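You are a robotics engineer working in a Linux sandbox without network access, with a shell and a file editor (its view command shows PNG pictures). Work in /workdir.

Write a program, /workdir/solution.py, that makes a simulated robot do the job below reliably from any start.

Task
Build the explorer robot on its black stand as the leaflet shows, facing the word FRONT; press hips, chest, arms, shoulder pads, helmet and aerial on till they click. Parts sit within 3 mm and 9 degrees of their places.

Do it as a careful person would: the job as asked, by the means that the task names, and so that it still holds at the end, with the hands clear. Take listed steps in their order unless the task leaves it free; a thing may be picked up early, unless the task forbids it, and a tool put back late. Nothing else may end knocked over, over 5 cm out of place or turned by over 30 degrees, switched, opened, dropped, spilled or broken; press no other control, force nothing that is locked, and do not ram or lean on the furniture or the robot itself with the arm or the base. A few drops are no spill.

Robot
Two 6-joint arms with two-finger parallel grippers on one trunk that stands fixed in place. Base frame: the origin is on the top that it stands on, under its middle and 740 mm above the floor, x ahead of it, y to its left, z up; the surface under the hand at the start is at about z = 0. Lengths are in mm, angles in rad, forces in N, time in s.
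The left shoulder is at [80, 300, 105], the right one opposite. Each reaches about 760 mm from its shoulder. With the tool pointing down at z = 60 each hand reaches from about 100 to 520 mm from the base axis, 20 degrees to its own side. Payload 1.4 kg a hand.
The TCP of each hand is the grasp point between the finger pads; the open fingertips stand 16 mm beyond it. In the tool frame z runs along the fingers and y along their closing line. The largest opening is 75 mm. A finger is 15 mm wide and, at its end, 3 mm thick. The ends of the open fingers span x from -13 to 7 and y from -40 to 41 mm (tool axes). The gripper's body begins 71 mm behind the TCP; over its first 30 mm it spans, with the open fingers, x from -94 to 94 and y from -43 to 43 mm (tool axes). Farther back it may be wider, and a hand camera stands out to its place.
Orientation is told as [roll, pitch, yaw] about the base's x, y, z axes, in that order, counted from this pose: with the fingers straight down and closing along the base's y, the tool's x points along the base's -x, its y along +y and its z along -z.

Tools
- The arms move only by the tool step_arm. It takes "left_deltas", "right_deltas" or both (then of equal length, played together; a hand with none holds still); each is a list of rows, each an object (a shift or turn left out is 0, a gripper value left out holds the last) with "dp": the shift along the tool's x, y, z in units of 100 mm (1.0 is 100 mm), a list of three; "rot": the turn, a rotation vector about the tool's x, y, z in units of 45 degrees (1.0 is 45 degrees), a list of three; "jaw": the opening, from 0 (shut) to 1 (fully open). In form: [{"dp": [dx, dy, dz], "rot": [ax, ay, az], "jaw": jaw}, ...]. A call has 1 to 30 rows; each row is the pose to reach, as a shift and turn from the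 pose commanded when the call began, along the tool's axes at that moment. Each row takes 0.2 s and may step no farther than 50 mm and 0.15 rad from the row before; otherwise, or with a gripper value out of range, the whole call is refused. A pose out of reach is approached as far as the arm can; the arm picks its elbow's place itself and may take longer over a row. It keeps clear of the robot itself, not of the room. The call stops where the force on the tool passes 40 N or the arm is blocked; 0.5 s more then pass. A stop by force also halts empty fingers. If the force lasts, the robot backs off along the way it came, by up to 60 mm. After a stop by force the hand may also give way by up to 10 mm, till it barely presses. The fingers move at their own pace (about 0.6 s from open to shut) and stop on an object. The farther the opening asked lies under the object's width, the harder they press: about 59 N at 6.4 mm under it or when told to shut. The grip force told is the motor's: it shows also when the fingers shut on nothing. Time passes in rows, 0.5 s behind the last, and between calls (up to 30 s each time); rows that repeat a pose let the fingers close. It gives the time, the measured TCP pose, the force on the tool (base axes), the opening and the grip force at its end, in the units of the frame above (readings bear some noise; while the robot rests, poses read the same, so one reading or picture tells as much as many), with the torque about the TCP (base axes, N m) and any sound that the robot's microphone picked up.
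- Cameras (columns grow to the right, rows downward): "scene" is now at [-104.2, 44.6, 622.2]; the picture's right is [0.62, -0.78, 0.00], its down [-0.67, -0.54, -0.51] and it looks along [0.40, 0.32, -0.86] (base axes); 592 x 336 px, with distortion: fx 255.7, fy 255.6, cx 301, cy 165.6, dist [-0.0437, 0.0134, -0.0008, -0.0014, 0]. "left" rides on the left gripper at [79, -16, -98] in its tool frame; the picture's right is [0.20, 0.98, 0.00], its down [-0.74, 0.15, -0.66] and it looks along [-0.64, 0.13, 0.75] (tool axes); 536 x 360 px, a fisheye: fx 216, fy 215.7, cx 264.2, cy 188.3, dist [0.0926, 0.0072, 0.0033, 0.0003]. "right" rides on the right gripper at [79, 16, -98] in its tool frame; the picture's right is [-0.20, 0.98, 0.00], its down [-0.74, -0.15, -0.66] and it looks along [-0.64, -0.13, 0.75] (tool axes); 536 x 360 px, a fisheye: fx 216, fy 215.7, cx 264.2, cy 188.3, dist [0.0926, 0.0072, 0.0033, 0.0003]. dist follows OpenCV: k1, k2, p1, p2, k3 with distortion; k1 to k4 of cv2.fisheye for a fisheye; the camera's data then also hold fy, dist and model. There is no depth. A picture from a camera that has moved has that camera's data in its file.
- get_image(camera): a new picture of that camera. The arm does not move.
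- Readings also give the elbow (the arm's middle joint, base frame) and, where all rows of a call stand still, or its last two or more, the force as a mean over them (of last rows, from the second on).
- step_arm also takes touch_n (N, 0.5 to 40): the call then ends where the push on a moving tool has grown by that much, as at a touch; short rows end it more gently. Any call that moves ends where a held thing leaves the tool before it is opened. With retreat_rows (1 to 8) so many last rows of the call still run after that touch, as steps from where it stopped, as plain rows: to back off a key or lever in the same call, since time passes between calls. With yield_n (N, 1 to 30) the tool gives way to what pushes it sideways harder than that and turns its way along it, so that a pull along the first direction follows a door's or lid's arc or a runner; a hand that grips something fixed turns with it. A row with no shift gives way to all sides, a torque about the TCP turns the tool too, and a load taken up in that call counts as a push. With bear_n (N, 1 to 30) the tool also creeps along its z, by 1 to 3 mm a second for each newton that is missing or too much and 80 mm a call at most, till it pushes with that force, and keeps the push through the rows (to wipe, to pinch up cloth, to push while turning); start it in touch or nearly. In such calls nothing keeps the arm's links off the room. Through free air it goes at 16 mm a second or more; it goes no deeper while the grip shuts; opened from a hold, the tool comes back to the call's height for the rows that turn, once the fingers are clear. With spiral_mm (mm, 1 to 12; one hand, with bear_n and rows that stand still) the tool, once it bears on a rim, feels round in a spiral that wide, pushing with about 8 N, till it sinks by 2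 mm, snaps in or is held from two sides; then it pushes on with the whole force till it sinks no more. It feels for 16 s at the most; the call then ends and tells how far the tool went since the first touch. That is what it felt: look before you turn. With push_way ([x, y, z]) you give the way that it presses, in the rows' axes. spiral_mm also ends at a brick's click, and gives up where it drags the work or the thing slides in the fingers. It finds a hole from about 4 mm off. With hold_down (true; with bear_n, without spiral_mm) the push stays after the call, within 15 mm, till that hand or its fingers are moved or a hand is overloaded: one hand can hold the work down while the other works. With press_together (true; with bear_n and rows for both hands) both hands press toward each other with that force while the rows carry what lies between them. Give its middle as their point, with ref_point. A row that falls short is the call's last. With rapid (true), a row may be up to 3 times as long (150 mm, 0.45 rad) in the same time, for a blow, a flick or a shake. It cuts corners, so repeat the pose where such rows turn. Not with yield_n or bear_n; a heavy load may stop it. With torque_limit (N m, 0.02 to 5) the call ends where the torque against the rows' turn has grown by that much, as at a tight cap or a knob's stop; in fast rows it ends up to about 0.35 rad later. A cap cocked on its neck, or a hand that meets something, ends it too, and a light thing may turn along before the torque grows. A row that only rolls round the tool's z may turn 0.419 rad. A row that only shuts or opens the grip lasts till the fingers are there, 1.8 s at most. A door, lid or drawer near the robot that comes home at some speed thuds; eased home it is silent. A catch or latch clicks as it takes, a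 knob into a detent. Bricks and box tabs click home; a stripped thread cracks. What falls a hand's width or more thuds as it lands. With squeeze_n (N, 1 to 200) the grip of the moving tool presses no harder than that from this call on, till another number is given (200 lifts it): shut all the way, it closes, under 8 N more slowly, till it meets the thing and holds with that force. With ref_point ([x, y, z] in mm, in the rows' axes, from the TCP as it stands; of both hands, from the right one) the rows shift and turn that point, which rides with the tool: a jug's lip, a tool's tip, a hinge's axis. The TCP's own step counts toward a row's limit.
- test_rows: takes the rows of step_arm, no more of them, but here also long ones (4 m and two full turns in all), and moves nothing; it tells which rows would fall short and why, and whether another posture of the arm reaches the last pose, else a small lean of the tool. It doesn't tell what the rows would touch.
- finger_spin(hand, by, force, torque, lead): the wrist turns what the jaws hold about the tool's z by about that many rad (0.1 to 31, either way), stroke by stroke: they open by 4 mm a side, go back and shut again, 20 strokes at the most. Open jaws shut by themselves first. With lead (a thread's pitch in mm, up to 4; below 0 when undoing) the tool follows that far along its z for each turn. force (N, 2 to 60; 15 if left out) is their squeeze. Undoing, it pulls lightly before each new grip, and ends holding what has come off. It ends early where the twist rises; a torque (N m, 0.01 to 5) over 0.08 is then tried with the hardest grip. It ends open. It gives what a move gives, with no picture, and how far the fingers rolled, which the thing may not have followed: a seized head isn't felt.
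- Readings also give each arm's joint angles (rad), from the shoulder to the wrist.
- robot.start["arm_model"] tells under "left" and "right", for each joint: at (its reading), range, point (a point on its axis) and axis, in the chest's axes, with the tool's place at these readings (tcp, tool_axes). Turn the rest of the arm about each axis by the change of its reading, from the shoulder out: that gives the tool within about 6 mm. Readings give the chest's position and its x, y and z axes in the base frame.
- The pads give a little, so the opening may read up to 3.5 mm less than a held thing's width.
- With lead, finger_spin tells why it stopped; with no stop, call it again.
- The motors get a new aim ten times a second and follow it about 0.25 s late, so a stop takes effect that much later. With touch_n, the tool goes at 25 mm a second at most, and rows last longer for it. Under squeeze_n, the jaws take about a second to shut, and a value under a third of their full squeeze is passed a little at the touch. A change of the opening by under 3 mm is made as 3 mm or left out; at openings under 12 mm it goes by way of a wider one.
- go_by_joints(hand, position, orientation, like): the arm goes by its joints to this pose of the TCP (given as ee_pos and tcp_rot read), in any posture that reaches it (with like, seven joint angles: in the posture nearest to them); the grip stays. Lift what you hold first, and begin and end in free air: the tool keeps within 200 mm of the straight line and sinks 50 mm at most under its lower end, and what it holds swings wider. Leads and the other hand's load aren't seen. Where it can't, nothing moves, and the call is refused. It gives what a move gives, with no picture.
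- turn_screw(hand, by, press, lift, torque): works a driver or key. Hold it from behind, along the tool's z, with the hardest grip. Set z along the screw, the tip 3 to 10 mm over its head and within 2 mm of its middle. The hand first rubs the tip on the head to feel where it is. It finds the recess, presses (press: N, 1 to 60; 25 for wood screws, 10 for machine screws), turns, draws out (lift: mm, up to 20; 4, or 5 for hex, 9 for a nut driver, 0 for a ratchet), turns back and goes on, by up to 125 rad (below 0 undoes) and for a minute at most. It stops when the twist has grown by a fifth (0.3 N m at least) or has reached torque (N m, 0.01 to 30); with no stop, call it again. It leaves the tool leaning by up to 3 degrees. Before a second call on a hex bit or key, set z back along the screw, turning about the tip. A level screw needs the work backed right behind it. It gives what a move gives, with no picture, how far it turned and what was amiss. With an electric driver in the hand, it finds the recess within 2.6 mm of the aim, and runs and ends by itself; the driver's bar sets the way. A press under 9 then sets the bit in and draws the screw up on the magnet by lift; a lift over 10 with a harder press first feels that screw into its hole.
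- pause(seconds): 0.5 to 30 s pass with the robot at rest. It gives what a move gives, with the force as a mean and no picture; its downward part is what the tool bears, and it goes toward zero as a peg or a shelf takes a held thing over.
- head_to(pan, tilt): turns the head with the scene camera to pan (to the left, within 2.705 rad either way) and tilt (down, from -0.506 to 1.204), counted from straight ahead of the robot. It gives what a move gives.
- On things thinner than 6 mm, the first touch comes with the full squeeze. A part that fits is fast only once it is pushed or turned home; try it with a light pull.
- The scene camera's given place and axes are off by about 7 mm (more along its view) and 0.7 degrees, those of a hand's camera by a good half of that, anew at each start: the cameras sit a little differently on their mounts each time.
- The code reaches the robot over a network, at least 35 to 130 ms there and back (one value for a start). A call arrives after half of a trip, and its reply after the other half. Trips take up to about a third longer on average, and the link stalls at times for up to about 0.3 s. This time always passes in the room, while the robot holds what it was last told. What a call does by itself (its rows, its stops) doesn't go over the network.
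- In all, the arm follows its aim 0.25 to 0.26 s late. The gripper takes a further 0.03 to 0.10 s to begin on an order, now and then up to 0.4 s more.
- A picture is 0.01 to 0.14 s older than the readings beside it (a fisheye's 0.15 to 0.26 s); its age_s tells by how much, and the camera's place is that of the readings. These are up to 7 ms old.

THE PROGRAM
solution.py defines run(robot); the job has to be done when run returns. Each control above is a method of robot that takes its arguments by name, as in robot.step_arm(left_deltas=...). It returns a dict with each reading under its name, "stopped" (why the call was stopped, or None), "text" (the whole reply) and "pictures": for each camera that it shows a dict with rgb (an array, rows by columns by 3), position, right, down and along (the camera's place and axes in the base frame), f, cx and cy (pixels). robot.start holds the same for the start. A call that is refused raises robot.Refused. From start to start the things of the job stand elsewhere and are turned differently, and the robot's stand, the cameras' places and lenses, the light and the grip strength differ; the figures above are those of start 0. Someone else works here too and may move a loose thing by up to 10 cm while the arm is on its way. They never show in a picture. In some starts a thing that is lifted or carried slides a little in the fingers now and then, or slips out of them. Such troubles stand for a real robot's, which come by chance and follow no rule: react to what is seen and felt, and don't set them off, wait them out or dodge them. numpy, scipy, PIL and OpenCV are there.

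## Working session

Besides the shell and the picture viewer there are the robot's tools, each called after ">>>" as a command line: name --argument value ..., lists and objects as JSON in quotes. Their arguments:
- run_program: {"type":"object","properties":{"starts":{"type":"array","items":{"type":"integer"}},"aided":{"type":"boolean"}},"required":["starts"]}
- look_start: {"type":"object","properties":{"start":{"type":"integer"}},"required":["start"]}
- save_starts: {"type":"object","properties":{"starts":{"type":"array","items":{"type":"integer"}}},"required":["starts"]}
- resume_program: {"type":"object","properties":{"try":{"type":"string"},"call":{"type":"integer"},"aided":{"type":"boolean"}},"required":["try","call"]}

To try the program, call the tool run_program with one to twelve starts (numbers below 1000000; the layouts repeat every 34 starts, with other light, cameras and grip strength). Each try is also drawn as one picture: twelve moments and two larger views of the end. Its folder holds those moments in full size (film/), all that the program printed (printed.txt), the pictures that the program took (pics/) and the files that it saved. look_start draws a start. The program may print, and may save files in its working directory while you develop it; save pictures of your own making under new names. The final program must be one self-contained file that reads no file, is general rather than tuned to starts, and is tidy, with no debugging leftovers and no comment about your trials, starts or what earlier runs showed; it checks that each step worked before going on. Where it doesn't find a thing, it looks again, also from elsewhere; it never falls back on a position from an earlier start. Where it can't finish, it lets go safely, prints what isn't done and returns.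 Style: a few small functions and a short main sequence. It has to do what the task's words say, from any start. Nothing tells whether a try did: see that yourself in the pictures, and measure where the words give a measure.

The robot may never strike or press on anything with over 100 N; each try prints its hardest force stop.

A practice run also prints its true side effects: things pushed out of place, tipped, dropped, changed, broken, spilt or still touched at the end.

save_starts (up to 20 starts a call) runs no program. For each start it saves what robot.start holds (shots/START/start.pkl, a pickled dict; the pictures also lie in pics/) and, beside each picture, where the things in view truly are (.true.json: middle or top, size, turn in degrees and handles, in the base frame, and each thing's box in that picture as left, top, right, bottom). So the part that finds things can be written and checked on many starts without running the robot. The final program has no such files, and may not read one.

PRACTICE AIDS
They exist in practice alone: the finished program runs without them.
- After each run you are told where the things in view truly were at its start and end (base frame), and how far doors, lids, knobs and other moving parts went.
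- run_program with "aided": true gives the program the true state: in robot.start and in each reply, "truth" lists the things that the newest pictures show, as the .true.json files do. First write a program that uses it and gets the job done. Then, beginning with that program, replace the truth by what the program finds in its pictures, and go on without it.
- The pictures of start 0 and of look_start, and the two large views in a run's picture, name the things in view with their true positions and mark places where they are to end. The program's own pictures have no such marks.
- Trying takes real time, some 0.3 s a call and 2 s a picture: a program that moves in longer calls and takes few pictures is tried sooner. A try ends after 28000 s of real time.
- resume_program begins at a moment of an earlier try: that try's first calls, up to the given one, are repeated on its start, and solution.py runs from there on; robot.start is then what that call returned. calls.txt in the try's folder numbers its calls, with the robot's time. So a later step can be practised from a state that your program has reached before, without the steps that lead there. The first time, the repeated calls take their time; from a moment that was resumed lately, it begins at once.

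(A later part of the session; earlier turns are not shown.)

```bash
cd /workdir; cat scene.py arm.py
```

```text
from parts import *


def pixels_over(pic, shape, T, most=np.inf):
    """The pixels (about most of them at the most) that a shape covers: place, distance, face, and the area that each stands for."""
    corners = pic.project(apply(T, shape.dots))
    low, high = np.maximum(corners.min(0), 0), np.minimum(corners.max(0), np.array(pic.rgb.shape[1::-1]) - 1)
    step = max(1, np.sqrt(np.maximum(high - low, 0).prod() / most))
    uv = np.stack(np.meshgrid(*[np.arange(np.ceil(a), b, step) for a, b in zip(low, high)]), -1).reshape(-1, 2)
    reach, face = shape.cast(T, pic.pose[:3, 3], pic.rays(uv) @ pic.pose[:3, :3].T)
    hit = reach < np.inf
    return uv[hit], reach[hit], face[hit], step ** 2

class View:
    """A picture with what is known in it: for each pixel how far off the known thing is, and how well it or the table explains the tint."""

    def __init__(self, pic, known):
        self.pic = pic
        self.explained = np.maximum(likeness(pic.tints, MAT, 1), likeness(pic.tints, WOOD, 1))
        y, x = np.indices(self.explained.shape)
        self.depth = np.where(np.hypot(x - pic.centre[0], y - pic.centre[1]) > 1.2 * pic.focal[0], 0, 1e4).astype(np.float32)
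        self.depth[[0, -1]] = self.depth[:, [0, -1]] = 0
        for shape, T in [*pic.blockers, *known]:
            self.cover(shape, T)

    def cover(self, shape, T):
        uv, reach, face, _ = pixels_over(self.pic, shape, T)
        x, y = uv.astype(int).T
        front = reach < self.depth[y, x]
        x, y, face = x[front], y[front], face[front]
        self.explained[y, x] = likeness(self.pic.tints[y, x], shape.paint[face], shape.planes[face, :3] @ T[2, :3])
        depth = np.full_like(self.depth, 1e4)
        depth[y, x] = reach[front]
        self.depth = np.minimum(self.depth, cv2.erode(depth, np.ones((5, 5), np.uint8)))

    def index(self, uv):
        return tuple(np.clip(np.rint(uv[..., k]).astype(int), 0, self.depth.shape[1 - k] - 1) for k in (1, 0))

    def sees(self, points):
        """Whether nothing known hides the points, and their pixels."""
        at = self.index(self.pic.project(points))
        return self.depth[at] > np.linalg.norm(points - self.pic.pose[:3, 3], axis=-1), at

    def gain(self, shape, T, shifts=np.zeros((1, 3)), most=300):
        """For each shift of a shape: how many pixels' worth it explains that nothing else does, and how many of its pixels show."""
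        uv, reach, face, area = pixels_over(self.pic, shape, T, most)
        middle = apply(T, shape.middle)
        at = self.index(uv + (self.pic.project(middle + shifts) - self.pic.project(middle))[:, None])
        shown = (self.depth[at] > reach) * area
        like = likeness(self.pic.tints[at], shape.paint[face], shape.planes[face, :3] @ T[2, :3])
        return np.array([(shown * (like - self.explained[at])).sum(1), shown.sum(1)])

def slid(shape, T, views, span, steps=6, most=300):
    """The level shift of T, within span, that explains the views best: gain and pose."""
    shifts = np.array([(x, y, 0) for x in range(-steps, steps + 1) for y in range(-steps, steps + 1)]) * span / steps
    gain = sum(view.gain(shape, T, shifts, most)[0] for view in views)
    return gain.max(), pose(p=shifts[gain.argmax()]) @ T

def spun(T, angle, pivot):
    return moved(T, np.r_[0, 0, 0, 0, 0, angle], pivot)

def match(kinds, place, views, known, span, fallen):
    """The thing of one of these kinds that best explains the views about a place, and how well its pixels and edges agree."""
    rough = []
    for kind in kinds:
        for rest in kind.rests if fallen else [np.eye(4)]:
            foot = apply(rest, kind.shape.dots)
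            foot = foot[foot[:, 2] < 10].mean(0) * [1, 1, 0]
            tries = [slid(kind.shape, pose(rz(yaw), [*place[:2], MAT_TOP]) @ pose(p=-foot) @ rest, views[:4], span, 5, 200)
                     for yaw in np.radians(np.arange(0, 360 / (kind.turns if rest[2, 2] > .99 else 1), 18))]
            rough += [(gain, T, kind) for k, (gain, T) in enumerate(tries) if gain >= max(tries[k - 1][0], tries[k + 1 - len(tries)][0])]
    fine = []
    for gain, T, kind in sorted(rough, key=lambda r: -r[0])[:5]:
        if gain > max(r[0] for r in rough) * .7 > 0:
            thing = Thing(kind, T)
            fine.append((*settle(thing, views, known, span / 4), len(fine), thing))
    if not fine:
        return None, 0
    thing = max(fine)[-1]
    return thing, settle_any_way(thing, views, known, 3)

def settle_any_way(thing, views, known, span):
    """Like settle, but also tries the quarter turns that would make the thing look different. Gives how well the best agrees."""
    count = 4 // min(thing.kind.turns, 4) if thing.upright else 1
    twins = [Thing(thing.kind, thing.pose @ pose(rz(k * np.pi / 2))) for k in range(count)]
    fits = np.array([settle(twin, views, known, span) for twin in twins])
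    best = (fits[:, 0] * np.r_[1.02, np.ones(count - 1)]).argmax()
    thing.pose = twins[best].pose
    return fits[best, 1]

def settle(thing, views, known, span):
    """Fits a thing that stands about where it is thought to. Gives its gain, and how well its pixels and edges agree."""
    shape, pics = thing.shape, [view.pic for view in views]
    T = max([slid(shape, spun(thing.pose, a, thing.middle), views, span, 4) for a in (-.14, 0, .14)], key=lambda r: r[0])[1]
    others = in_the_way(known, shape, T, pics)
    thing.pose, share, _ = refine(shape, search(shape, T, pics, LEVEL, (4, 4, .2), others, steps=4), pics, thing.freedom, others)
    gain, area = sum(view.gain(shape, thing.pose, most=1500)[:, 0] for view in views)
    return gain * (share + .3), gain / (area + 1) * share

def in_the_way(known, shape, T, pics):
    """Those of the known shapes that may hide this one in the pictures."""
    way = np.vstack([np.linspace(pic.pose[:3, 3], apply(T, shape.middle), 20) for pic in pics])
    return [(other, U) for other, U in known if other is not BODY and other.gap(U, way).min() < shape.radius]

class Scene:
    """Finds things in a set of posed pictures, one after the other, at the spots where no picture shows the table."""
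    CELL = 3.0

    def __init__(self, pics, known):
        self.known = list(known)
        self.views = [View(pic, known) for pic in pics]
        x, y = np.meshgrid(np.arange(0, 860, self.CELL), np.arange(-210, 860, self.CELL))
        self.cells = np.dstack([x, y, np.full_like(x, 6)])

    def add(self, thing):
        self.known.append((thing.shape, thing.pose))
        for view in self.views:
            view.cover(thing.shape, thing.pose)
        return thing

    def unexplained(self):
        """For each cell, how sure the pictures are that something unknown stands there."""
        sights = [(view, *view.sees(self.cells)) for view in self.views]
        filled = np.min([np.where(shown, 1 - view.explained[at], 1) for view, shown, at in sights], 0)
        return filled * (sum(shown for _, shown, _ in sights) > (len(sights) > 3))

    def spots(self, size, count):
        """The middles of unexplained patches of about this size, the clearest first."""
        known, untried = None, np.hypot(*(self.cells[..., :2] - [60, 300]).T).T < 800
        for _ in range(count):
            if known != len(self.known):
                known, filled = len(self.known), self.unexplained()
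                clear = cv2.GaussianBlur(filled, (0, 0), size / 5 / self.CELL) - 1.5 * cv2.GaussianBlur(filled, (0, 0), (size + 25) / self.CELL)
            if (clear * untried).max() < .15:
                return
            place = self.cells.reshape(-1, 3)[(clear * untried).argmax()]
            yield place
            if known == len(self.known):
                untried &= np.linalg.norm(self.cells - place, axis=-1) > 25

    def views_of(self, place):
        around = place + np.array([[0, 0, 0], [12, 0, 10], [-12, 0, 10], [0, 12, 10], [0, -12, 10]])
        worth = [view.sees(around)[0].mean() ** 2 / np.linalg.norm(view.pic.pose[:3, 3] - place) for view in self.views]
        return [self.views[k] for k in np.argsort(worth)[:-7:-1] if worth[k] > 0]

    def confirms(self, thing, things):
        """Whether the thing still stands about where it did; its pose is measured anew."""
        twin, views = Thing(thing.kind, thing.pose), self.views_of(thing.middle)
        others = [(t.shape, t.pose) for t in things if t is not thing]
        quality = settle(twin, views, others, 5)[1] if views else 1
        if DEBUG: print('    confirm', thing.kind.name, round(quality, 3))
        if quality > .07:
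            thing.pose = twin.pose
        return quality > .07

    def find(self, kinds, size=22, tries=60, fallen=False):
        """Looks for one thing for each kind in the list; gives those that it finds."""
        missing, found, doubtful = list(kinds), [], []
        for place in self.spots(size, tries if kinds else 0):
            views = self.views_of(place)
            tints = np.vstack([view.pic.tints[view.sees(place + [[0, 0, 0], [0, 0, 8]])[1]] for view in views])[:, None]
            likely = [kind for kind in dict.fromkeys(missing) if likeness(tints, kind.paints).max(1).mean() > .2]
            thing, quality = match(likely, place, views, self.known, size, fallen)
            if DEBUG: print('   ', place[:2], len(views), len(likely), thing and thing.kind.name, round(quality, 3))
            if quality > .09:
                missing.remove(thing.kind); found.append(self.add(thing))
            elif quality > .05:
                doubtful.append((thing, views))
            if not missing:
                return found
        for thing, views in doubtful:
            if thing.kind in missing and len(views) > min(2, len(self.views) - 1) and settle(thing, views, self.known, 4)[1] > .065:
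                missing.remove(thing.kind); found.append(self.add(thing))
        return found

    def find_in_rack(self, kind, rack):
        views, best = self.views_of(rack.pose[:3, 3] + 60 * Z), []
        for y in (-32, 32):
            for yaw in np.radians(np.arange(0, 360 / kind.turns, 15)):
                T = rack.pose @ pose(rz(yaw), (0, y, RACK_FLOOR))
                best.append((slid(kind.shape, T, views, 2, 1, 600)[0], len(best), Thing(kind, T)))
        thing = max(best)[2]
        quality = settle(thing, views, self.known, 1)[1]
        if DEBUG: print('   ', kind.name, round(quality, 3))
        return [self.add(thing)] if quality > .06 else []

    def find_leaflet(self, stand):
        """The leaflet stands behind the stand: its foot is the straight edge of a wide unexplained patch."""
        filled = self.unexplained().astype(np.float32)
        inside = [(x, -84, 0) for x in range(-200, 201, 20)]
        outside = [(x, -108, 0) for x in range(-220, 221, 20)] + [(x, y, 0) for x in (-228, 228) for y in (-92, -86)] * 2
        shifts = np.array([(x, y, 0) for x in range(-200, 201, 6) for y in range(140, 380, 5)])
        best = []
        for turn_by in np.radians(range(-16, 17, 2)):
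            at = lambda points: apply(stand.pose, shifts[:, None] + np.array(points) @ rz(turn_by).T)[..., :2]
            level = lambda points: sample(filled, (at(points) - self.cells[0, 0, :2]) / self.CELL).mean(1)
            score = level(inside) - level(outside)
            best.append((score.max(), turn_by, tuple(shifts[score.argmax()])))
        score, turn_by, shift = max(best)
        pics, T = [view.pic for view in self.views], stand.pose @ pose(rz(turn_by), shift)
        for span in (24, 8):
            T = search(LEAFLET.shape, T, pics, LEVEL @ np.kron(np.eye(2), T[:3, :3].T), (span, span / 2, span / 600), [(stand.shape, stand.pose)])
        T, share, _ = refine(LEAFLET.shape, T, pics, STANDING, [(stand.shape, stand.pose)])
        if DEBUG: print('leaflet', score, share)
        return [self.add(Thing(LEAFLET, T))] if score > .5 else []
DEBUG = False
from scene import *

STIFFNESS = np.array([90, 90, 90, 10, 10, 10]) * 1e3
OPEN = 75.0

class Trouble(Exception):
    """A step went wrong in a way that calls for a fresh look."""

def friction(q):
    """How far each joint trails its command; it grows with the weight that the joint bears."""
    T, points, axes = chain(q)
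    lever = np.abs((np.cross((T @ [-40, 0, -110, 1])[:3] - points, [0, 0, -1]) * axes).sum(1))
    return np.array([.0035, .001, .002, .009, .009, .01]) + lever * [0, 4.6e-5, 4.4e-5, 7e-5, 7e-5, 0]

def lifted(T, height):
    return pose(p=(0, 0, height)) @ T

def between(A, B, step=8.0):
    """Poses on the straight way from A (left out) to B."""
    d = difference(B, A)
    n = int(max(np.linalg.norm(d[:3]) / step, np.linalg.norm(d[3:]) * 150 / step)) + 1
    return [shifted(A, d * k / n) for k in range(1, n + 1)]

class Arm:
    """The left arm: moves in joint space with its friction allowed for, and knows from the mat where it truly is."""

    def __init__(self, robot):
        self.robot, self.mat, self.fix = robot, None, np.eye(4)
        self.read(robot.start)
        self.cal = Calibration("left", inv(readpose(robot.start)) @ Picture(robot.start["pictures"]["left"]).told)
        self.opening, self.side, self.sag = OPEN, np.zeros(6), np.array([0, 0, .005, -.002, 0, 0])
        self.heard = []
        self.take_over()

    def read(self, reply):
        self.reply, self.q, self.width = reply, ik(readpose(reply)), reply["left_width"]
        if self.q is None:
            self.q = readq(reply)

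    def take_over(self):
        """Makes the present pose the commanded one, so that later rows count from a known pose."""
        self.aim = self.q.copy()
        T = fk(self.aim)
        self.read(self.robot.go_by_joints(hand="left", position=T[:3, 3].tolist(),
                                          orientation=Rot.from_matrix(T[:3, :3] @ DOWN).as_euler("xyz").tolist()))

    def send(self, aims, opening=None):
        """Commands joint angles, one row each."""
        rows = [self.aim]
        for aim in aims:
            aim, last = np.clip(aim, LIMITS[:, 0] + .003, LIMITS[:, 1] - .003), rows[-1]
            for n in range(1, 99):
                poses = [fk(last + (aim - last) * k / n) for k in range(n + 1)]
                steps = np.array([difference(a, b) for a, b in zip(poses, poses[1:])])
                if np.linalg.norm(steps[:, :3], axis=1).max() < 48 and np.linalg.norm(steps[:, 3:], axis=1).max() < .145:
                    break
            rows += [last + (aim - last) * k / n for k in range(1, n + 1)]
        self.opening = self.opening if opening is None else float(np.clip(opening, 0, OPEN))
        for first in range(1, len(rows), 30):
            part = rows[first:first + 30]
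            deltas = [inv(fk(self.aim)) @ fk(q) for q in part]
            self.read(self.robot.step_arm(left_deltas=[
                {"dp": (D[:3, 3] / 100).tolist(), "rot": (rotvec(D) * 4 / np.pi).tolist(), "jaw": self.opening / OPEN} for D in deltas]))
            self.aim = part[-1]
            self.heard.append(self.reply.get("heard") or "")
            why = self.reply["stopped"] or ("reach" in self.reply["text"] and "a pose was out of reach")
            if why:
                self.take_over()
                raise Trouble(why)

    def follow(self, path, opening=None, rest=2):
        """Runs through joint angles, each command ahead of its joint by the friction."""
        aims, last = [], self.q
        for q in path:
            self.side = np.clip(self.side + (q - last) / .002, -1, 1)
            aims.append(q + self.side * friction(q) - self.sag); last = q
        self.send(aims + aims[-1:] * rest, opening)

    def tool(self, q=None):
        return self.fix @ self.cal.tool(self.q if q is None else q, self.side * .01)

    def joints(self, T):
        return self.cal.joints(inv(self.fix) @ T, self.side * .01)

    def slide(self, T, step=8.0, **how):
        """Moves the tool straight to T."""
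        path = [self.joints(U) for U in between(self.tool(), T, step)]
        if min(margin(q) for q in path) <= 0:
            raise Trouble("a straight move is out of reach")
        self.follow(path, **how)

    def slack(self):
        """The command under which every joint stays where it is, in the middle of its friction."""
        return self.q - self.sag

    def point_jacobian(self, point):
        T, points, axes = chain(self.q)
        return np.cross(axes, apply(T, point) - points).T

    def miss(self, T, point):
        """How far the shoulder and the two wrist joints have to carry a point of the tool to where the pose T puts it."""
        J = self.cal.trunk()[:3, :3] @ self.point_jacobian(point)[:, [1, 3, 4]]
        turns = np.linalg.solve(J, apply(T, point) - apply(self.tool(), point))
        return turns, turns * np.linalg.norm(J, axis=0)

    def nudge(self, T, point, tolerance=.35):
        """Taps the wrist joints along till a point of the tool lies on the shoulder's arc through its goal."""
        boost = np.zeros(2)
        for self.rounds in range(10):
            turns, miss = (v[1:] for v in self.miss(T, point))
            busy = np.abs(miss) > tolerance
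            if not busy.any():
                break
            tap, was = np.zeros(6), self.q
            tap[3:5] = busy * np.sign(turns) * np.minimum(.019 + 1.8 * np.abs(turns) + boost, .06)
            self.send([self.slack() + tap, self.slack(), self.slack()])
            done = (self.q - was)[3:5] / turns
            boost += busy * np.select([done < .3, done > 1.5], [.003, -.003])

    def sink(self, depth, point, more=0.0):
        """Lowers a point of the tool by the shoulder alone, and then by more with the wrist drawing it inward."""
        J, band = self.point_jacobian(point), friction(self.q)
        turn_by = depth / -J[2, 1]
        aims = [self.slack() + np.eye(6)[1] * a for a in np.linspace(.7 * band[1], band[1] + turn_by, 5)]
        if more:
            out = self.outward()
            extra = np.linalg.solve(np.array([out, Z]) @ J[:, [1, 3]], [-1.5, -more])
            aims += [aims[-1] + [0, k * extra[0], 0, k * extra[1] + band[3], 0, 0] for k in (.3, .65, 1)]
        self.side[1] = 1
        self.send(aims + aims[-1:] * 2)

    def outward(self):
        """The level direction from the arm's base to its hand."""
        return unit((self.tool()[:3, 3] - apply(self.cal.trunk(), chain(self.q)[1][0])) * [1, 1, 0])

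    def push(self, base, point, force):
        """Commands the arm beyond base by as much as it takes to bear on a point with this force."""
        self.send([base + self.point_jacobian(point).T @ (force @ self.cal.trunk()[:3, :3]) / STIFFNESS] * 2)

    def jaw(self, opening):
        self.send([self.slack()] * 2, opening)

    def holds(self):
        return self.reply["left_gripper_force"] > 15 and self.width > self.opening + 1.5

    def snap(self):
        """A picture with the arm's state."""
        pic = Picture(self.robot.get_image(camera="left")["pictures"]["left"])
        pic.q, pic.push, pic.width, pic.grid = self.q, self.side * .01, self.width, None
        return pic

    def expect(self, pic):
        return self.cal.camera(pic.q, self.cal.terms(pic.q, pic.push))[0]

    def set_pose(self, pic, C):
        pic.pose, pic.tool = C, C @ inv(self.cal.mount())
        pic.blockers = [(gripper(round(pic.width) + 1), pic.tool)]
        tint(pic, self.mat_colour)

    def calibrate(self, pics):
        """Learns the arm's errors from a round of pictures, the surest first. Gives those whose pose the grid told."""
        seed = max(pics, key=lambda pic: len(ridges(pic)[0]))
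        self.mat = find_mat(seed, self.expect(seed))
        self.mat_colour = np.median(np.vstack([pic.rgb[matmask(pic) > 0] for pic in pics]), 0)
        left, done = list(pics), []
        while left:
            for pic in left:
                pic.grid = pic.grid or grid_pose(pic, self.expect(pic), self.mat)
            options = [(unwrap(self.cal, pic, self.mat), pic) for pic in left if pic.grid and (done or pic is seed)]
            options = [(lead, C, pic) for (C, misfit, lead), pic in options if misfit < 100]
            if not options:
                break
            _, C, pic = max(options, key=lambda o: o[0])
            pic.pose = C
            self.cal.learn(pic.q, pic.push, C, pic.grid[1])
            left.remove(pic); done.append(pic)
        self.fit_fingers(pics)
        for pic in done:
            self.set_pose(pic, pic.pose)
        return done

    def look(self):
        """A picture whose pose is taken from the mat's grid where that shows, which also improves the calibration."""
        pic = self.snap()
        C = self.expect(pic)
        pic.grid = grid_pose(pic, C, self.mat)
        if pic.grid:
            U, misfit, lead = unwrap(self.cal, pic, self.mat)
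            pic.info = misfit, lead
            if misfit < 150 and lead > 15:
                cov = pic.grid[1]
                C = shifted(U, cov @ np.linalg.solve(cov + 4 * NOISE, difference(C, U)))
                self.cal.learn(pic.q, pic.push, U, cov)
        self.set_pose(pic, C)
        self.fix = pic.tool @ inv(self.cal.tool(pic.q, pic.push))
        return pic

    def fit_fingers(self, pics):
        """Finds where the camera truly sits on the hand from the fingers in its pictures."""
        views = []
        for pic in pics:
            view = copy.copy(pic); view.pose, view.blockers, view.tints = self.cal.mount0, (), None
            view.own = Shape(*finger_solids(max(pic.width, .1), 4)); views.append(view)
        T = np.eye(4)
        for span in (12, 4):
            T = search(views[0].own, T, views, np.eye(6)[:3], [span] * 3)
        T, share, _ = refine(views[0].own, T, views, np.diag([.01] * 3 + [3e5] * 3))
        self.cal.pin_mount(inv(T) @ self.cal.mount0)
        return share
```

```bash
cd /workdir; cat plan.py bench.py planner.py
```

```text
from arm import *


def distance(a, A, b, B, far):
    """The gap between two shapes, told up to far."""
    if np.linalg.norm(apply(A, a.middle) - apply(B, b.middle)) > a.radius + b.radius + far:
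        return far
    for one, T, two, U in ((a, A, b, B), (b, B, a, A)):
        dots = apply(inv(U) @ T, one.dots)
        dots = dots[((dots > two.low - far) & (dots < two.high + far)).all(1)]
        if len(dots):
            far = min(far, two.gap(np.eye(4), dots).min())
    return far

def clearance(arm, q, width, obstacles, held=None, far=8.0, floor=0.0):
    """How near the arm at these joint angles, and what it holds (shape, pose in the tool), come to the table and the obstacles."""
    T = arm.tool(q)
    joints = apply(arm.cal.trunk(), chain(q)[1])
    links = np.vstack([np.linspace(joints[2], joints[3], 8), joints[4]])
    bodies = [(gripper(round(width)), T), (WRIST, T)] + ([(held[0], T @ held[1])] if held else [])
    gap = min(far, *[apply(U, shape.points)[:, 2].min() + floor for shape, U in bodies])
    for other, V in obstacles:
        if other is not BODY and np.linalg.norm(links - apply(V, other.middle), axis=1).min() < other.radius + 45 + far:
            gap = min(gap, other.gap(V, links).min() - 45)
        for shape, U in bodies:
            gap = min(gap, distance(shape, U, other, V, max(gap, 0)))
        if gap < 0:
            break
    return gap

def raised(q, height):
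    """Joint angles with the tool brought up to a height, leaning as it must."""
    goal = np.r_[fk(q)[:2, 3], height]
    for _ in range(12 if height > fk(q)[2, 3] else 0):
        J, e = jac(q), goal - fk(q)[:3, 3]
        free = np.diag(np.clip(np.minimum(q - LIMITS[:, 0], LIMITS[:, 1] - q) * 4 - .3, .01, 1))
        A = np.vstack([J[:3], J[3:] * 40]) @ free
        d = free @ np.linalg.solve(A.T @ A + 300 * np.eye(6), A.T @ np.r_[e * 40 / max(40, np.linalg.norm(e)), 0, 0, 0])
        q = np.clip(q + d, LIMITS[:, 0] + .05, LIMITS[:, 1] - .05)
    return q

def route(arm, goal, width, obstacles, held=None):
    """Corners of a free way in joint space from where the arm is to goal, or None."""
    ends = [(arm.tool(q), clearance(arm, q, width, obstacles, held, 20)) for q in (arm.q, goal)]

    def free(a, b):
        n = int(np.abs(b - a) @ [500, 500, 400, 250, 200, 120] / 25) + 1
        for k in np.random.default_rng(0).permutation(n) + .5:
            q = a + (b - a) * k / n
            need = min([20] + [gap - 3 + .15 * np.linalg.norm(difference(arm.tool(q), T) * [1, 1, 1, 100, 100, 100]) for T, gap in ends])
            if clearance(arm, q, width, obstacles, held, need + .1) < need:
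                return False
        return True

    rng = np.random.default_rng(1)
    for attempt in range(60):
        height = (0, 90, 130, 180, 240, 300, 360)[attempt] if attempt < 7 else rng.uniform(100, 380)
        way = [arm.q, raised(arm.q, height), raised(goal, height), goal]
        if attempt >= 7:
            via = (way[1] + way[2]) / 2 + rng.normal(0, .25, 6)
            way = [arm.q] + way[1:2] * rng.integers(2) + [np.clip(via, LIMITS[:, 0] + .1, LIMITS[:, 1] - .1)] + way[2:3] * rng.integers(2) + [goal]
        if all(free(a, b) for a, b in zip(way, way[1:])):
            for k in (len(way) - 2, 1):
                if 0 < k < len(way) - 1 and free(way[k - 1], way[k + 1]):
                    del way[k]
            return way[1:]

class Grasp:
    """The tool's pose in a part's frame."""

    def __init__(self, kind, G, width, drawback):
        self.kind, self.G, self.width, self.drawback = kind, G, width, drawback

    @cached_property
    def fits(self):
        """Whether the hand keeps clear of the rest of the part."""
        near = lambda shape: distance(shape, self.G, self.kind.shape, np.eye(4), 5)
        return near(gripper(round(self.width + 1))) > -.2 and near(gripper(round(self.width + 10))) > 2.5 and near(WRIST) > 4

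@lru_cache(None)
def grasps(kind):
    found = []
    for point, axis, width, drawback in kind.grips:
        for y in (axis, -axis)[:1 if kind.round else 2]:
            for lean in np.radians(range(0, 360, 4)):
                z = Rot.from_rotvec(y * lean).apply([0, 0, -1])
                for depth in (3, 8):
                    G = pose(np.array([np.cross(y, z), y, z]).T, point - z * depth)
                    rise = max(0, 2.5 - apply(G, gripper(20).points[:16])[:, 2].min())
                    found.append(Grasp(kind, lifted(G, rise), width, drawback + (depth - 3) / 5 + rise / 5))
    return found

def comfort(arm, T):
    """Joint angles for a tool pose and how awkward it is; None where it is not to be had."""
    if T[2, 2] > -.2 or T[2, 0] > .8:
        return None
    q = arm.joints(T)
    if margin(q) < .06 or q[2] < .4:
        return None
    lean = np.degrees(np.arctan2(-T[2, 0], -T[2, 2]))
    return q, ((lean - 30) / 20) ** 2 + 6 * abs(T[2, 1]) + 3 * max(0, 1 - margin(q) / .3) + 3 * max(0, 1 - (q[2] - .4) / .4)

def way_out(arm, T, width, obstacles, need, length=40):
    """A pose to which the open hand can draw back straight from T, or None."""
    back = -T[:3, 2]
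    for way in (back, unit(back + [0, 0, 1]), np.array([0, 0, 1.]), unit(back * [1, 1, .2])):
        end = pose(p=way * length) @ T
        path = [arm.joints(U) for U in between(T, end, 14)]
        if all(margin(q) > .04 and q[2] > .33 and clearance(arm, q, width, obstacles, far=need + .1) > need for q in path):
            return end
from plan import *

def note(*words):
    print(*[np.round(w, 2) if isinstance(w, (float, np.ndarray)) else w for w in words])

def about_base(azimuth, radius, z, pitch, twist=0, roll=0):
    return pose(tool(azimuth, pitch, roll) @ rz(np.radians(twist)), rz(np.radians(azimuth)) @ [radius, 0, 0] + [60, 300, z])

# Tool poses about the arm's base from which its camera sees the whole work area.
SURVEY = np.array([(8, 290, 185, 14, 0, 0), (-12, 250, 185, 12, 10, 0), (-38, 240, 185, 12, -10, 8), (-62, 300, 170, 10, 15, -8),
                   (-72, 190, 140, 0, 0, 0), (-45, 140, 130, 0, -20, 0), (-5, 150, 135, 0, -30, 10), (28, 250, 180, 12, -25, 0),
                   (34, 400, 180, 20, -30, -10), (22, 480, 195, 34, 0, 0), (6, 440, 200, 30, 15, 8), (-20, 360, 205, 22, 45, 0)])

class Bench:
    """What stands where, and the arm's ways between it."""

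    def __init__(self, robot):
        self.arm, self.dice = Arm(robot), np.random.default_rng(0)
        self.things, self.built, self.held, self.in_hand, self.stale = [], [], None, None, False

    def all(self, kind):
        return [t for t in self.things if t.kind is kind]

    def loose(self):
        return [t for t in self.things if t.kind.grips and t not in self.built and t is not self.held]

    def obstacles(self, *but):
        return [(t.shape, t.pose) for t in self.things if t not in but and t is not self.held] + [(BODY, self.arm.cal.trunk())]

    def near(self, thing, pics):
        return in_the_way(self.obstacles(thing), thing.shape, thing.pose, pics)

    def travel(self, T, opening=None):
        arm = self.arm
        arm.fix = np.eye(4)
        goal = arm.joints(T)
        load = self.held and (self.held.shape, self.in_hand)
        way = route(arm, goal, max(arm.width, opening or 0), self.obstacles(), load) if margin(goal) > 0 else None
        if way is None:
            raise Trouble("no free way")
        path = []
        for a, b in zip([arm.q] + way, way):
            n = int(np.abs(b - a) @ [500, 500, 400, 250, 200, 120] / 45) + 1
            path += [a + (b - a) * k / n for k in range(1, n + 1)]
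        arm.follow(path, opening)

    def look(self):
        """A picture; where it shows bare table in a thing's place, the bench is marked for a new survey."""
        pic = self.arm.look()
        for thing in self.loose():
            uv, _, _, area = pixels_over(pic, thing.shape, thing.pose, 200)
            if len(uv) * area > 200 and np.median(likeness(sample(pic.tints, uv)[:, None], np.array([MAT, WOOD]), 1).max(1)) > .6:
                note("  gone?", thing.kind.name, len(uv) * area)
                self.stale = True
        return pic

    def first_survey(self):
        arm, pics = self.arm, []
        arm.follow([raised(arm.q, height) for height in (140, 160, 180)], rest=0)
        for k, place in enumerate(SURVEY):
            arm.follow([ik(about_base(*place))], (50, 25, 8, 35, 75)[k % 5])
            pics.append(arm.snap())
        self.take_stock(arm.calibrate(pics), False)

    def survey(self):
        """Looks over the work area again, from other places than before."""
        arm, pics = self.arm, []
        nearer = lambda place: np.linalg.norm(about_base(*place)[:3, 3] - arm.tool()[:3, 3])
        for place in np.roll(SURVEY, -np.argmin([nearer(place) for place in SURVEY]), 0):
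            for _ in range(12):
                T = arm.cal.trunk() @ about_base(*place + self.dice.uniform(-1, 1, 6) * [10, 50, 25, 8, 25, 10])
                q = arm.joints(T)
                if margin(q) > .05 and clearance(arm, q, OPEN, self.obstacles(), far=31) > 30:
                    self.travel(T, self.dice.choice([5, 40, OPEN]))
                    pics.append(arm.look())
                    break
        self.take_stock(pics, True)

    def take_stock(self, pics, fallen, doubted=None):
        """Keeps the things that the pictures still show in their places, and looks for all others."""
        self.stale = False
        body = [(BODY, self.arm.cal.trunk())]
        scene = Scene(pics, body + [(t.shape, t.pose) for t in self.built])
        was, self.things = self.things, list(self.built)
        for thing in was:
            if thing not in self.built and (thing.kind is LEAFLET or thing not in (doubted or was) or scene.confirms(thing, was)):
                self.things.append(scene.add(thing))
        if not self.all(STAND):
            self.things += scene.find([STAND], 80, 6)
        if self.all(STAND) and not self.all(LEAFLET):
            self.things += scene.find_leaflet(self.all(STAND)[0])
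        self.things += scene.find([kind for kind in self.missing() if kind not in (STAND, LEAFLET, FLAG, LANTERN)])
        for kind in (FLAG, LANTERN):
            if self.all(RACK) and not self.all(kind):
                self.things += scene.find_in_rack(kind, self.all(RACK)[0])
        if fallen:
            self.things += scene.find([kind for kind in self.missing() if kind.grips], 16, 12, True)
        for thing in set(self.loose()) - set(was) if self.all(STAND) else ():
            if thing.upright:
                period = 2 * np.pi / thing.kind.turns
                thing.pose = thing.pose @ pose(rz(period * np.rint(difference(self.all(STAND)[0].pose, thing.pose)[5] / period)))
        note("found", len(self.things), "missing", [kind.name for kind in self.missing()])

    def missing(self):
        kinds = [STAND, LEAFLET, RACK] + [step[0] for step in STEPS]
        for thing in self.things:
            kinds.remove(thing.kind)
        return kinds
from bench import *
from collections import namedtuple
import itertools

Plan = namedtuple("Plan", "cost first last width opening before ending")

class Seat:
    """A part's place on the thing that takes it."""

    def __init__(self, kind, support, offset, entry, click, facing):
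        self.kind, self.support, self.offset, self.entry, self.click, self.facing = kind, support, offset, entry, click, facing

    def at(self, height=0.0):
        """The part's pose so high above its place; within the play of its peg it faces as the stand does."""
        T = self.support.pose @ pose(p=self.offset)
        return lifted(T @ pose(rz(np.clip(difference(self.facing.pose, T)[5], -.07, .07))), height)

class Planner(Bench):
    """Chooses grasps, and places on the table where a part can be gripped anew."""

    def seat(self, step):
        kind, support, *fit = STEPS[step]
        stand = self.all(STAND)[0]
        return Seat(kind, stand if support is None else self.built[support], *fit, stand)

    def access(self, thing, at, G, width):
        """How the open hand gets at a thing that stands at a pose: cost, opening and the pose that it comes from."""
        others, T = self.obstacles(thing), at @ G
        q = self.arm.joints(T)
        for extra, need, cost in ((26, 5, 0), (16, 3, 1), (10, 1.5, 4)):
            opening = min(width + extra, OPEN)
            if clearance(self.arm, q, opening, others, floor=need - 1, far=need + .1) > need:
                before = way_out(self.arm, T, opening, others + [(thing.shape, at)], 1.4)
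                if before is not None:
                    return cost + max(0, 55 - (T @ LENS)[2, 3]) / 10, opening, before

    def release(self, thing, seat, G, width):
        """How far above its seat a part held thus has to be let go: cost and height."""
        others = self.obstacles(thing)
        free = lambda h: clearance(self.arm, self.arm.joints(seat.at(h) @ G), width + 8, others, far=6)
        if not all(comfort(self.arm, seat.at(h) @ G) for h in (0, seat.entry + 16)) or free(seat.entry) < 2:
            return None
        for height in range(0, 1 if seat.click else min(53, int(seat.entry) - 6), 4):
            gap = free(height)
            if gap > (4 if height > 8 else 1.5) and way_out(self.arm, seat.at(height) @ G, width + 8, others, 1.4) is not None:
                return height / 15 + (6 - gap), height

    def choose(self, thing, start, end, finish, limit):
        """The best grasp that takes a thing from start and brings it to end, as far as finish(G, width) agrees."""
        kind = thing.kind
        spins = [pose(rz(2 * np.pi * k / kind.turns)) for k in range(kind.turns if kind.round or start[2, 2] < .97 else 1)]
        options = []
        for g in grasps(kind):
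            ends = [sorted([(c[1], k) for k, S in enumerate(spins) for c in [comfort(self.arm, T @ S @ g.G)] if c]) for T in (start, end)]
            options += [(g.drawback + a + b, g, i, j) for a, i in ends[0][:12] for b, j in ends[1][:12]]
        ending = lru_cache(None)(lambda g, j: g.fits and finish(spins[j] @ g.G, g.width))
        beginning = lru_cache(None)(lambda g, i: self.access(thing, start, spins[i] @ g.G, g.width))
        best = None
        for cost, g, i, j in sorted(options, key=lambda o: o[0]):
            if cost > limit - .5:
                break
            if ending(g, j) and beginning(g, i) and cost + ending(g, j)[0] + beginning(g, i)[0] < limit:
                limit = cost + ending(g, j)[0] + beginning(g, i)[0]
                best = Plan(limit, spins[i] @ g.G, spins[j] @ g.G, g.width, *beginning(g, i)[1:], ending(g, j)[1])
        return best

    def plan_mount(self, thing, seat, start=None, limit=40):
        return self.choose(thing, thing.pose if start is None else start, seat.at(seat.entry),
                           lambda G, width: self.release(thing, seat, G, width), limit)

    def plan_move(self, thing, goal, start=None, limit=40):
        return self.choose(thing, thing.pose if start is None else start, goal, lambda G, width: self.access(thing, goal, G, width), limit)

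    def spots(self, thing):
        """Free places in front of the arm, the roomiest and handiest first."""
        trunk, found = self.arm.cal.trunk(), []
        for radius in range(170, 460, 35):
            for azimuth in range(-45, 44, 8):
                p = np.r_[apply(trunk, about_base(azimuth, radius, 0, 0)[:3, 3])[:2], MAT_TOP]
                column = p + [[0, 0, z] for z in (5, 30, 60, 120, 160)]
                room = min(shape.gap(T, column).min() for shape, T in self.obstacles(thing)) - np.linalg.norm(thing.shape.high[:2])
                if room > 18:
                    found.append((min(room, 60) / 15 - abs(radius - 270) / 60 - abs(azimuth) / 20, tuple(p)))
        return [np.array(p) for _, p in sorted(found, reverse=True)]

    def places(self, thing, rests, spins):
        facing, middle = self.all(STAND)[0].pose[:3, :3], thing.shape.middle
        return [pose(facing @ rz(np.radians(spin)), p) @ pose(p=-apply(rest, middle) * [1, 1, 0]) @ rest
                for p in self.spots(thing)[:9:2] for rest in rests for spin in spins]

    def imagined(self, steps, thing, alone=False):
        """The bench as it will be when so many steps are done; if alone, without loose parts but this thing."""
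        twin = copy.copy(self)
        twin.things, twin.built = list(self.things), list(self.built)
        for step in range(len(self.built), steps):
            part = Thing(STEPS[step][0], twin.seat(step).at())
            used = [t for t in twin.loose() if t.kind is part.kind and t is not thing][:1]
            twin.things = [t for t in twin.things if t not in used] + [part]
            twin.built.append(part)
        twin.things = [t for t in twin.things if not alone or t is thing or t not in twin.loose()]
        return twin

    def turn_of(self, thing):
        return next(k for k in range(len(self.built), len(STEPS)) if STEPS[k][0] is thing.kind)

    def resting_place(self, thing):
        """A pose on the table that the thing can be brought to, and from which it will be easy to mount."""
        later, options = self.imagined(self.turn_of(thing), thing), []
        seat = later.seat(len(later.built))
        for goal in self.places(thing, [np.eye(4)] * (thing.kind not in (FLAG, LANTERN)), (0, -30, 30, -60, 60)):
            second = later.plan_mount(thing, seat, goal, 16)
            first = second and self.plan_move(thing, goal, limit=30)
            if first:
                options.append((first.cost + 2 * second.cost, len(options), goal))
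            if len(options) > 3:
                break
        return min(options)[2] if options else None

    def radius(self, thing):
        return np.linalg.norm((thing.middle - apply(self.arm.cal.trunk(), [60, 300, 0]))[:2])

    def way_to(self, thing, limit=14):
        """A grasp that lifts the thing, or else a pinch that draws it nearer."""
        return self.choose(thing, thing.pose, thing.pose, lambda G, width: (0, 0), limit) or (self.radius(thing) > 600 and self.pinch(thing, limit))

    def pinch(self, thing, limit):
        """A pinch at the very end of the arm's reach; the plan's last pose is where the tool draws the thing to."""
        arm, options = self.arm, []
        x, y, _ = thing.middle - apply(arm.cal.trunk(), [60, 300, 0])
        filling = apply(thing.pose, thing.kind.inside)
        for slant, lean, twist in itertools.product((0, -7, 7, -14, 14), range(44, 68, 3), range(0, -36, -5)):
            R = tool(np.degrees(np.arctan2(y, x)) + slant, lean) @ rz(np.radians(twist))
            for height in range(8, 34, 3):
                for ahead in range(10, -24, -2):
                    T = pose(R, thing.middle * [1, 1, 0] + ahead * unit(R[:, 2] * [1, 1, 0]) + height * Z - R @ [1, 0, 14.7])
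                    q = arm.joints(T)
                    if q is not None and q[2] > .38:
                        local = apply(inv(T), filling)
                        caught = local[(np.abs(local[:, 0]) < 4.5) & (np.abs(local[:, 2] - 3) < 10)]
                        if len(caught) > 30 and margin(q) > .05:
                            low, high = np.percentile(caught, [3, 97], axis=0)
                            cost = max(0, 15 - (high - low)[2]) + 12 * abs(R[2, 1]) + max(0, 8 - (high - low)[0]) + abs(slant) / 14
                            options.append((cost, len(options), T @ pose(p=Y * (low + high)[1] / 2), (high - low)[1]))
                        break
        for cost, _, T, width in sorted(o for o in options if o[0] < limit):
            q, opening, end = arm.joints(T), width + 20, pose(p=-55 * unit(T[:3, 2] * [1, 1, 0])) @ T
            if margin(q) > .05 and q[2] > .36 and clearance(arm, q, opening, self.obstacles(), far=2.1) > 2:
                path = [arm.joints(U) for U in between(T, lifted(end, 5), 14)]
                before = way_out(arm, T, opening, self.obstacles(), 2)
                if before is not None and all(clearance(arm, q, opening, self.obstacles(thing), far=3.1, floor=2) > 3 for q in path):
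                    return Plan(cost, inv(thing.pose) @ T, inv(thing.pose) @ end, width, opening, before, None)

    def blocker(self, thing):
        """The nearest loose part that keeps the hand from a thing."""
        plan = self.imagined(len(self.built), thing, True).way_to(thing, 25)
        poses = [thing.pose @ plan.first, thing.pose @ plan.last, plan.before] if plan else []
        blockers = [t for t in self.loose() if t is not thing
                    and any(clearance(self.arm, self.arm.joints(T), plan.opening, [(t.shape, t.pose)], floor=20) < 6 for T in poses)]
        return min(blockers, key=self.radius, default=None)
```

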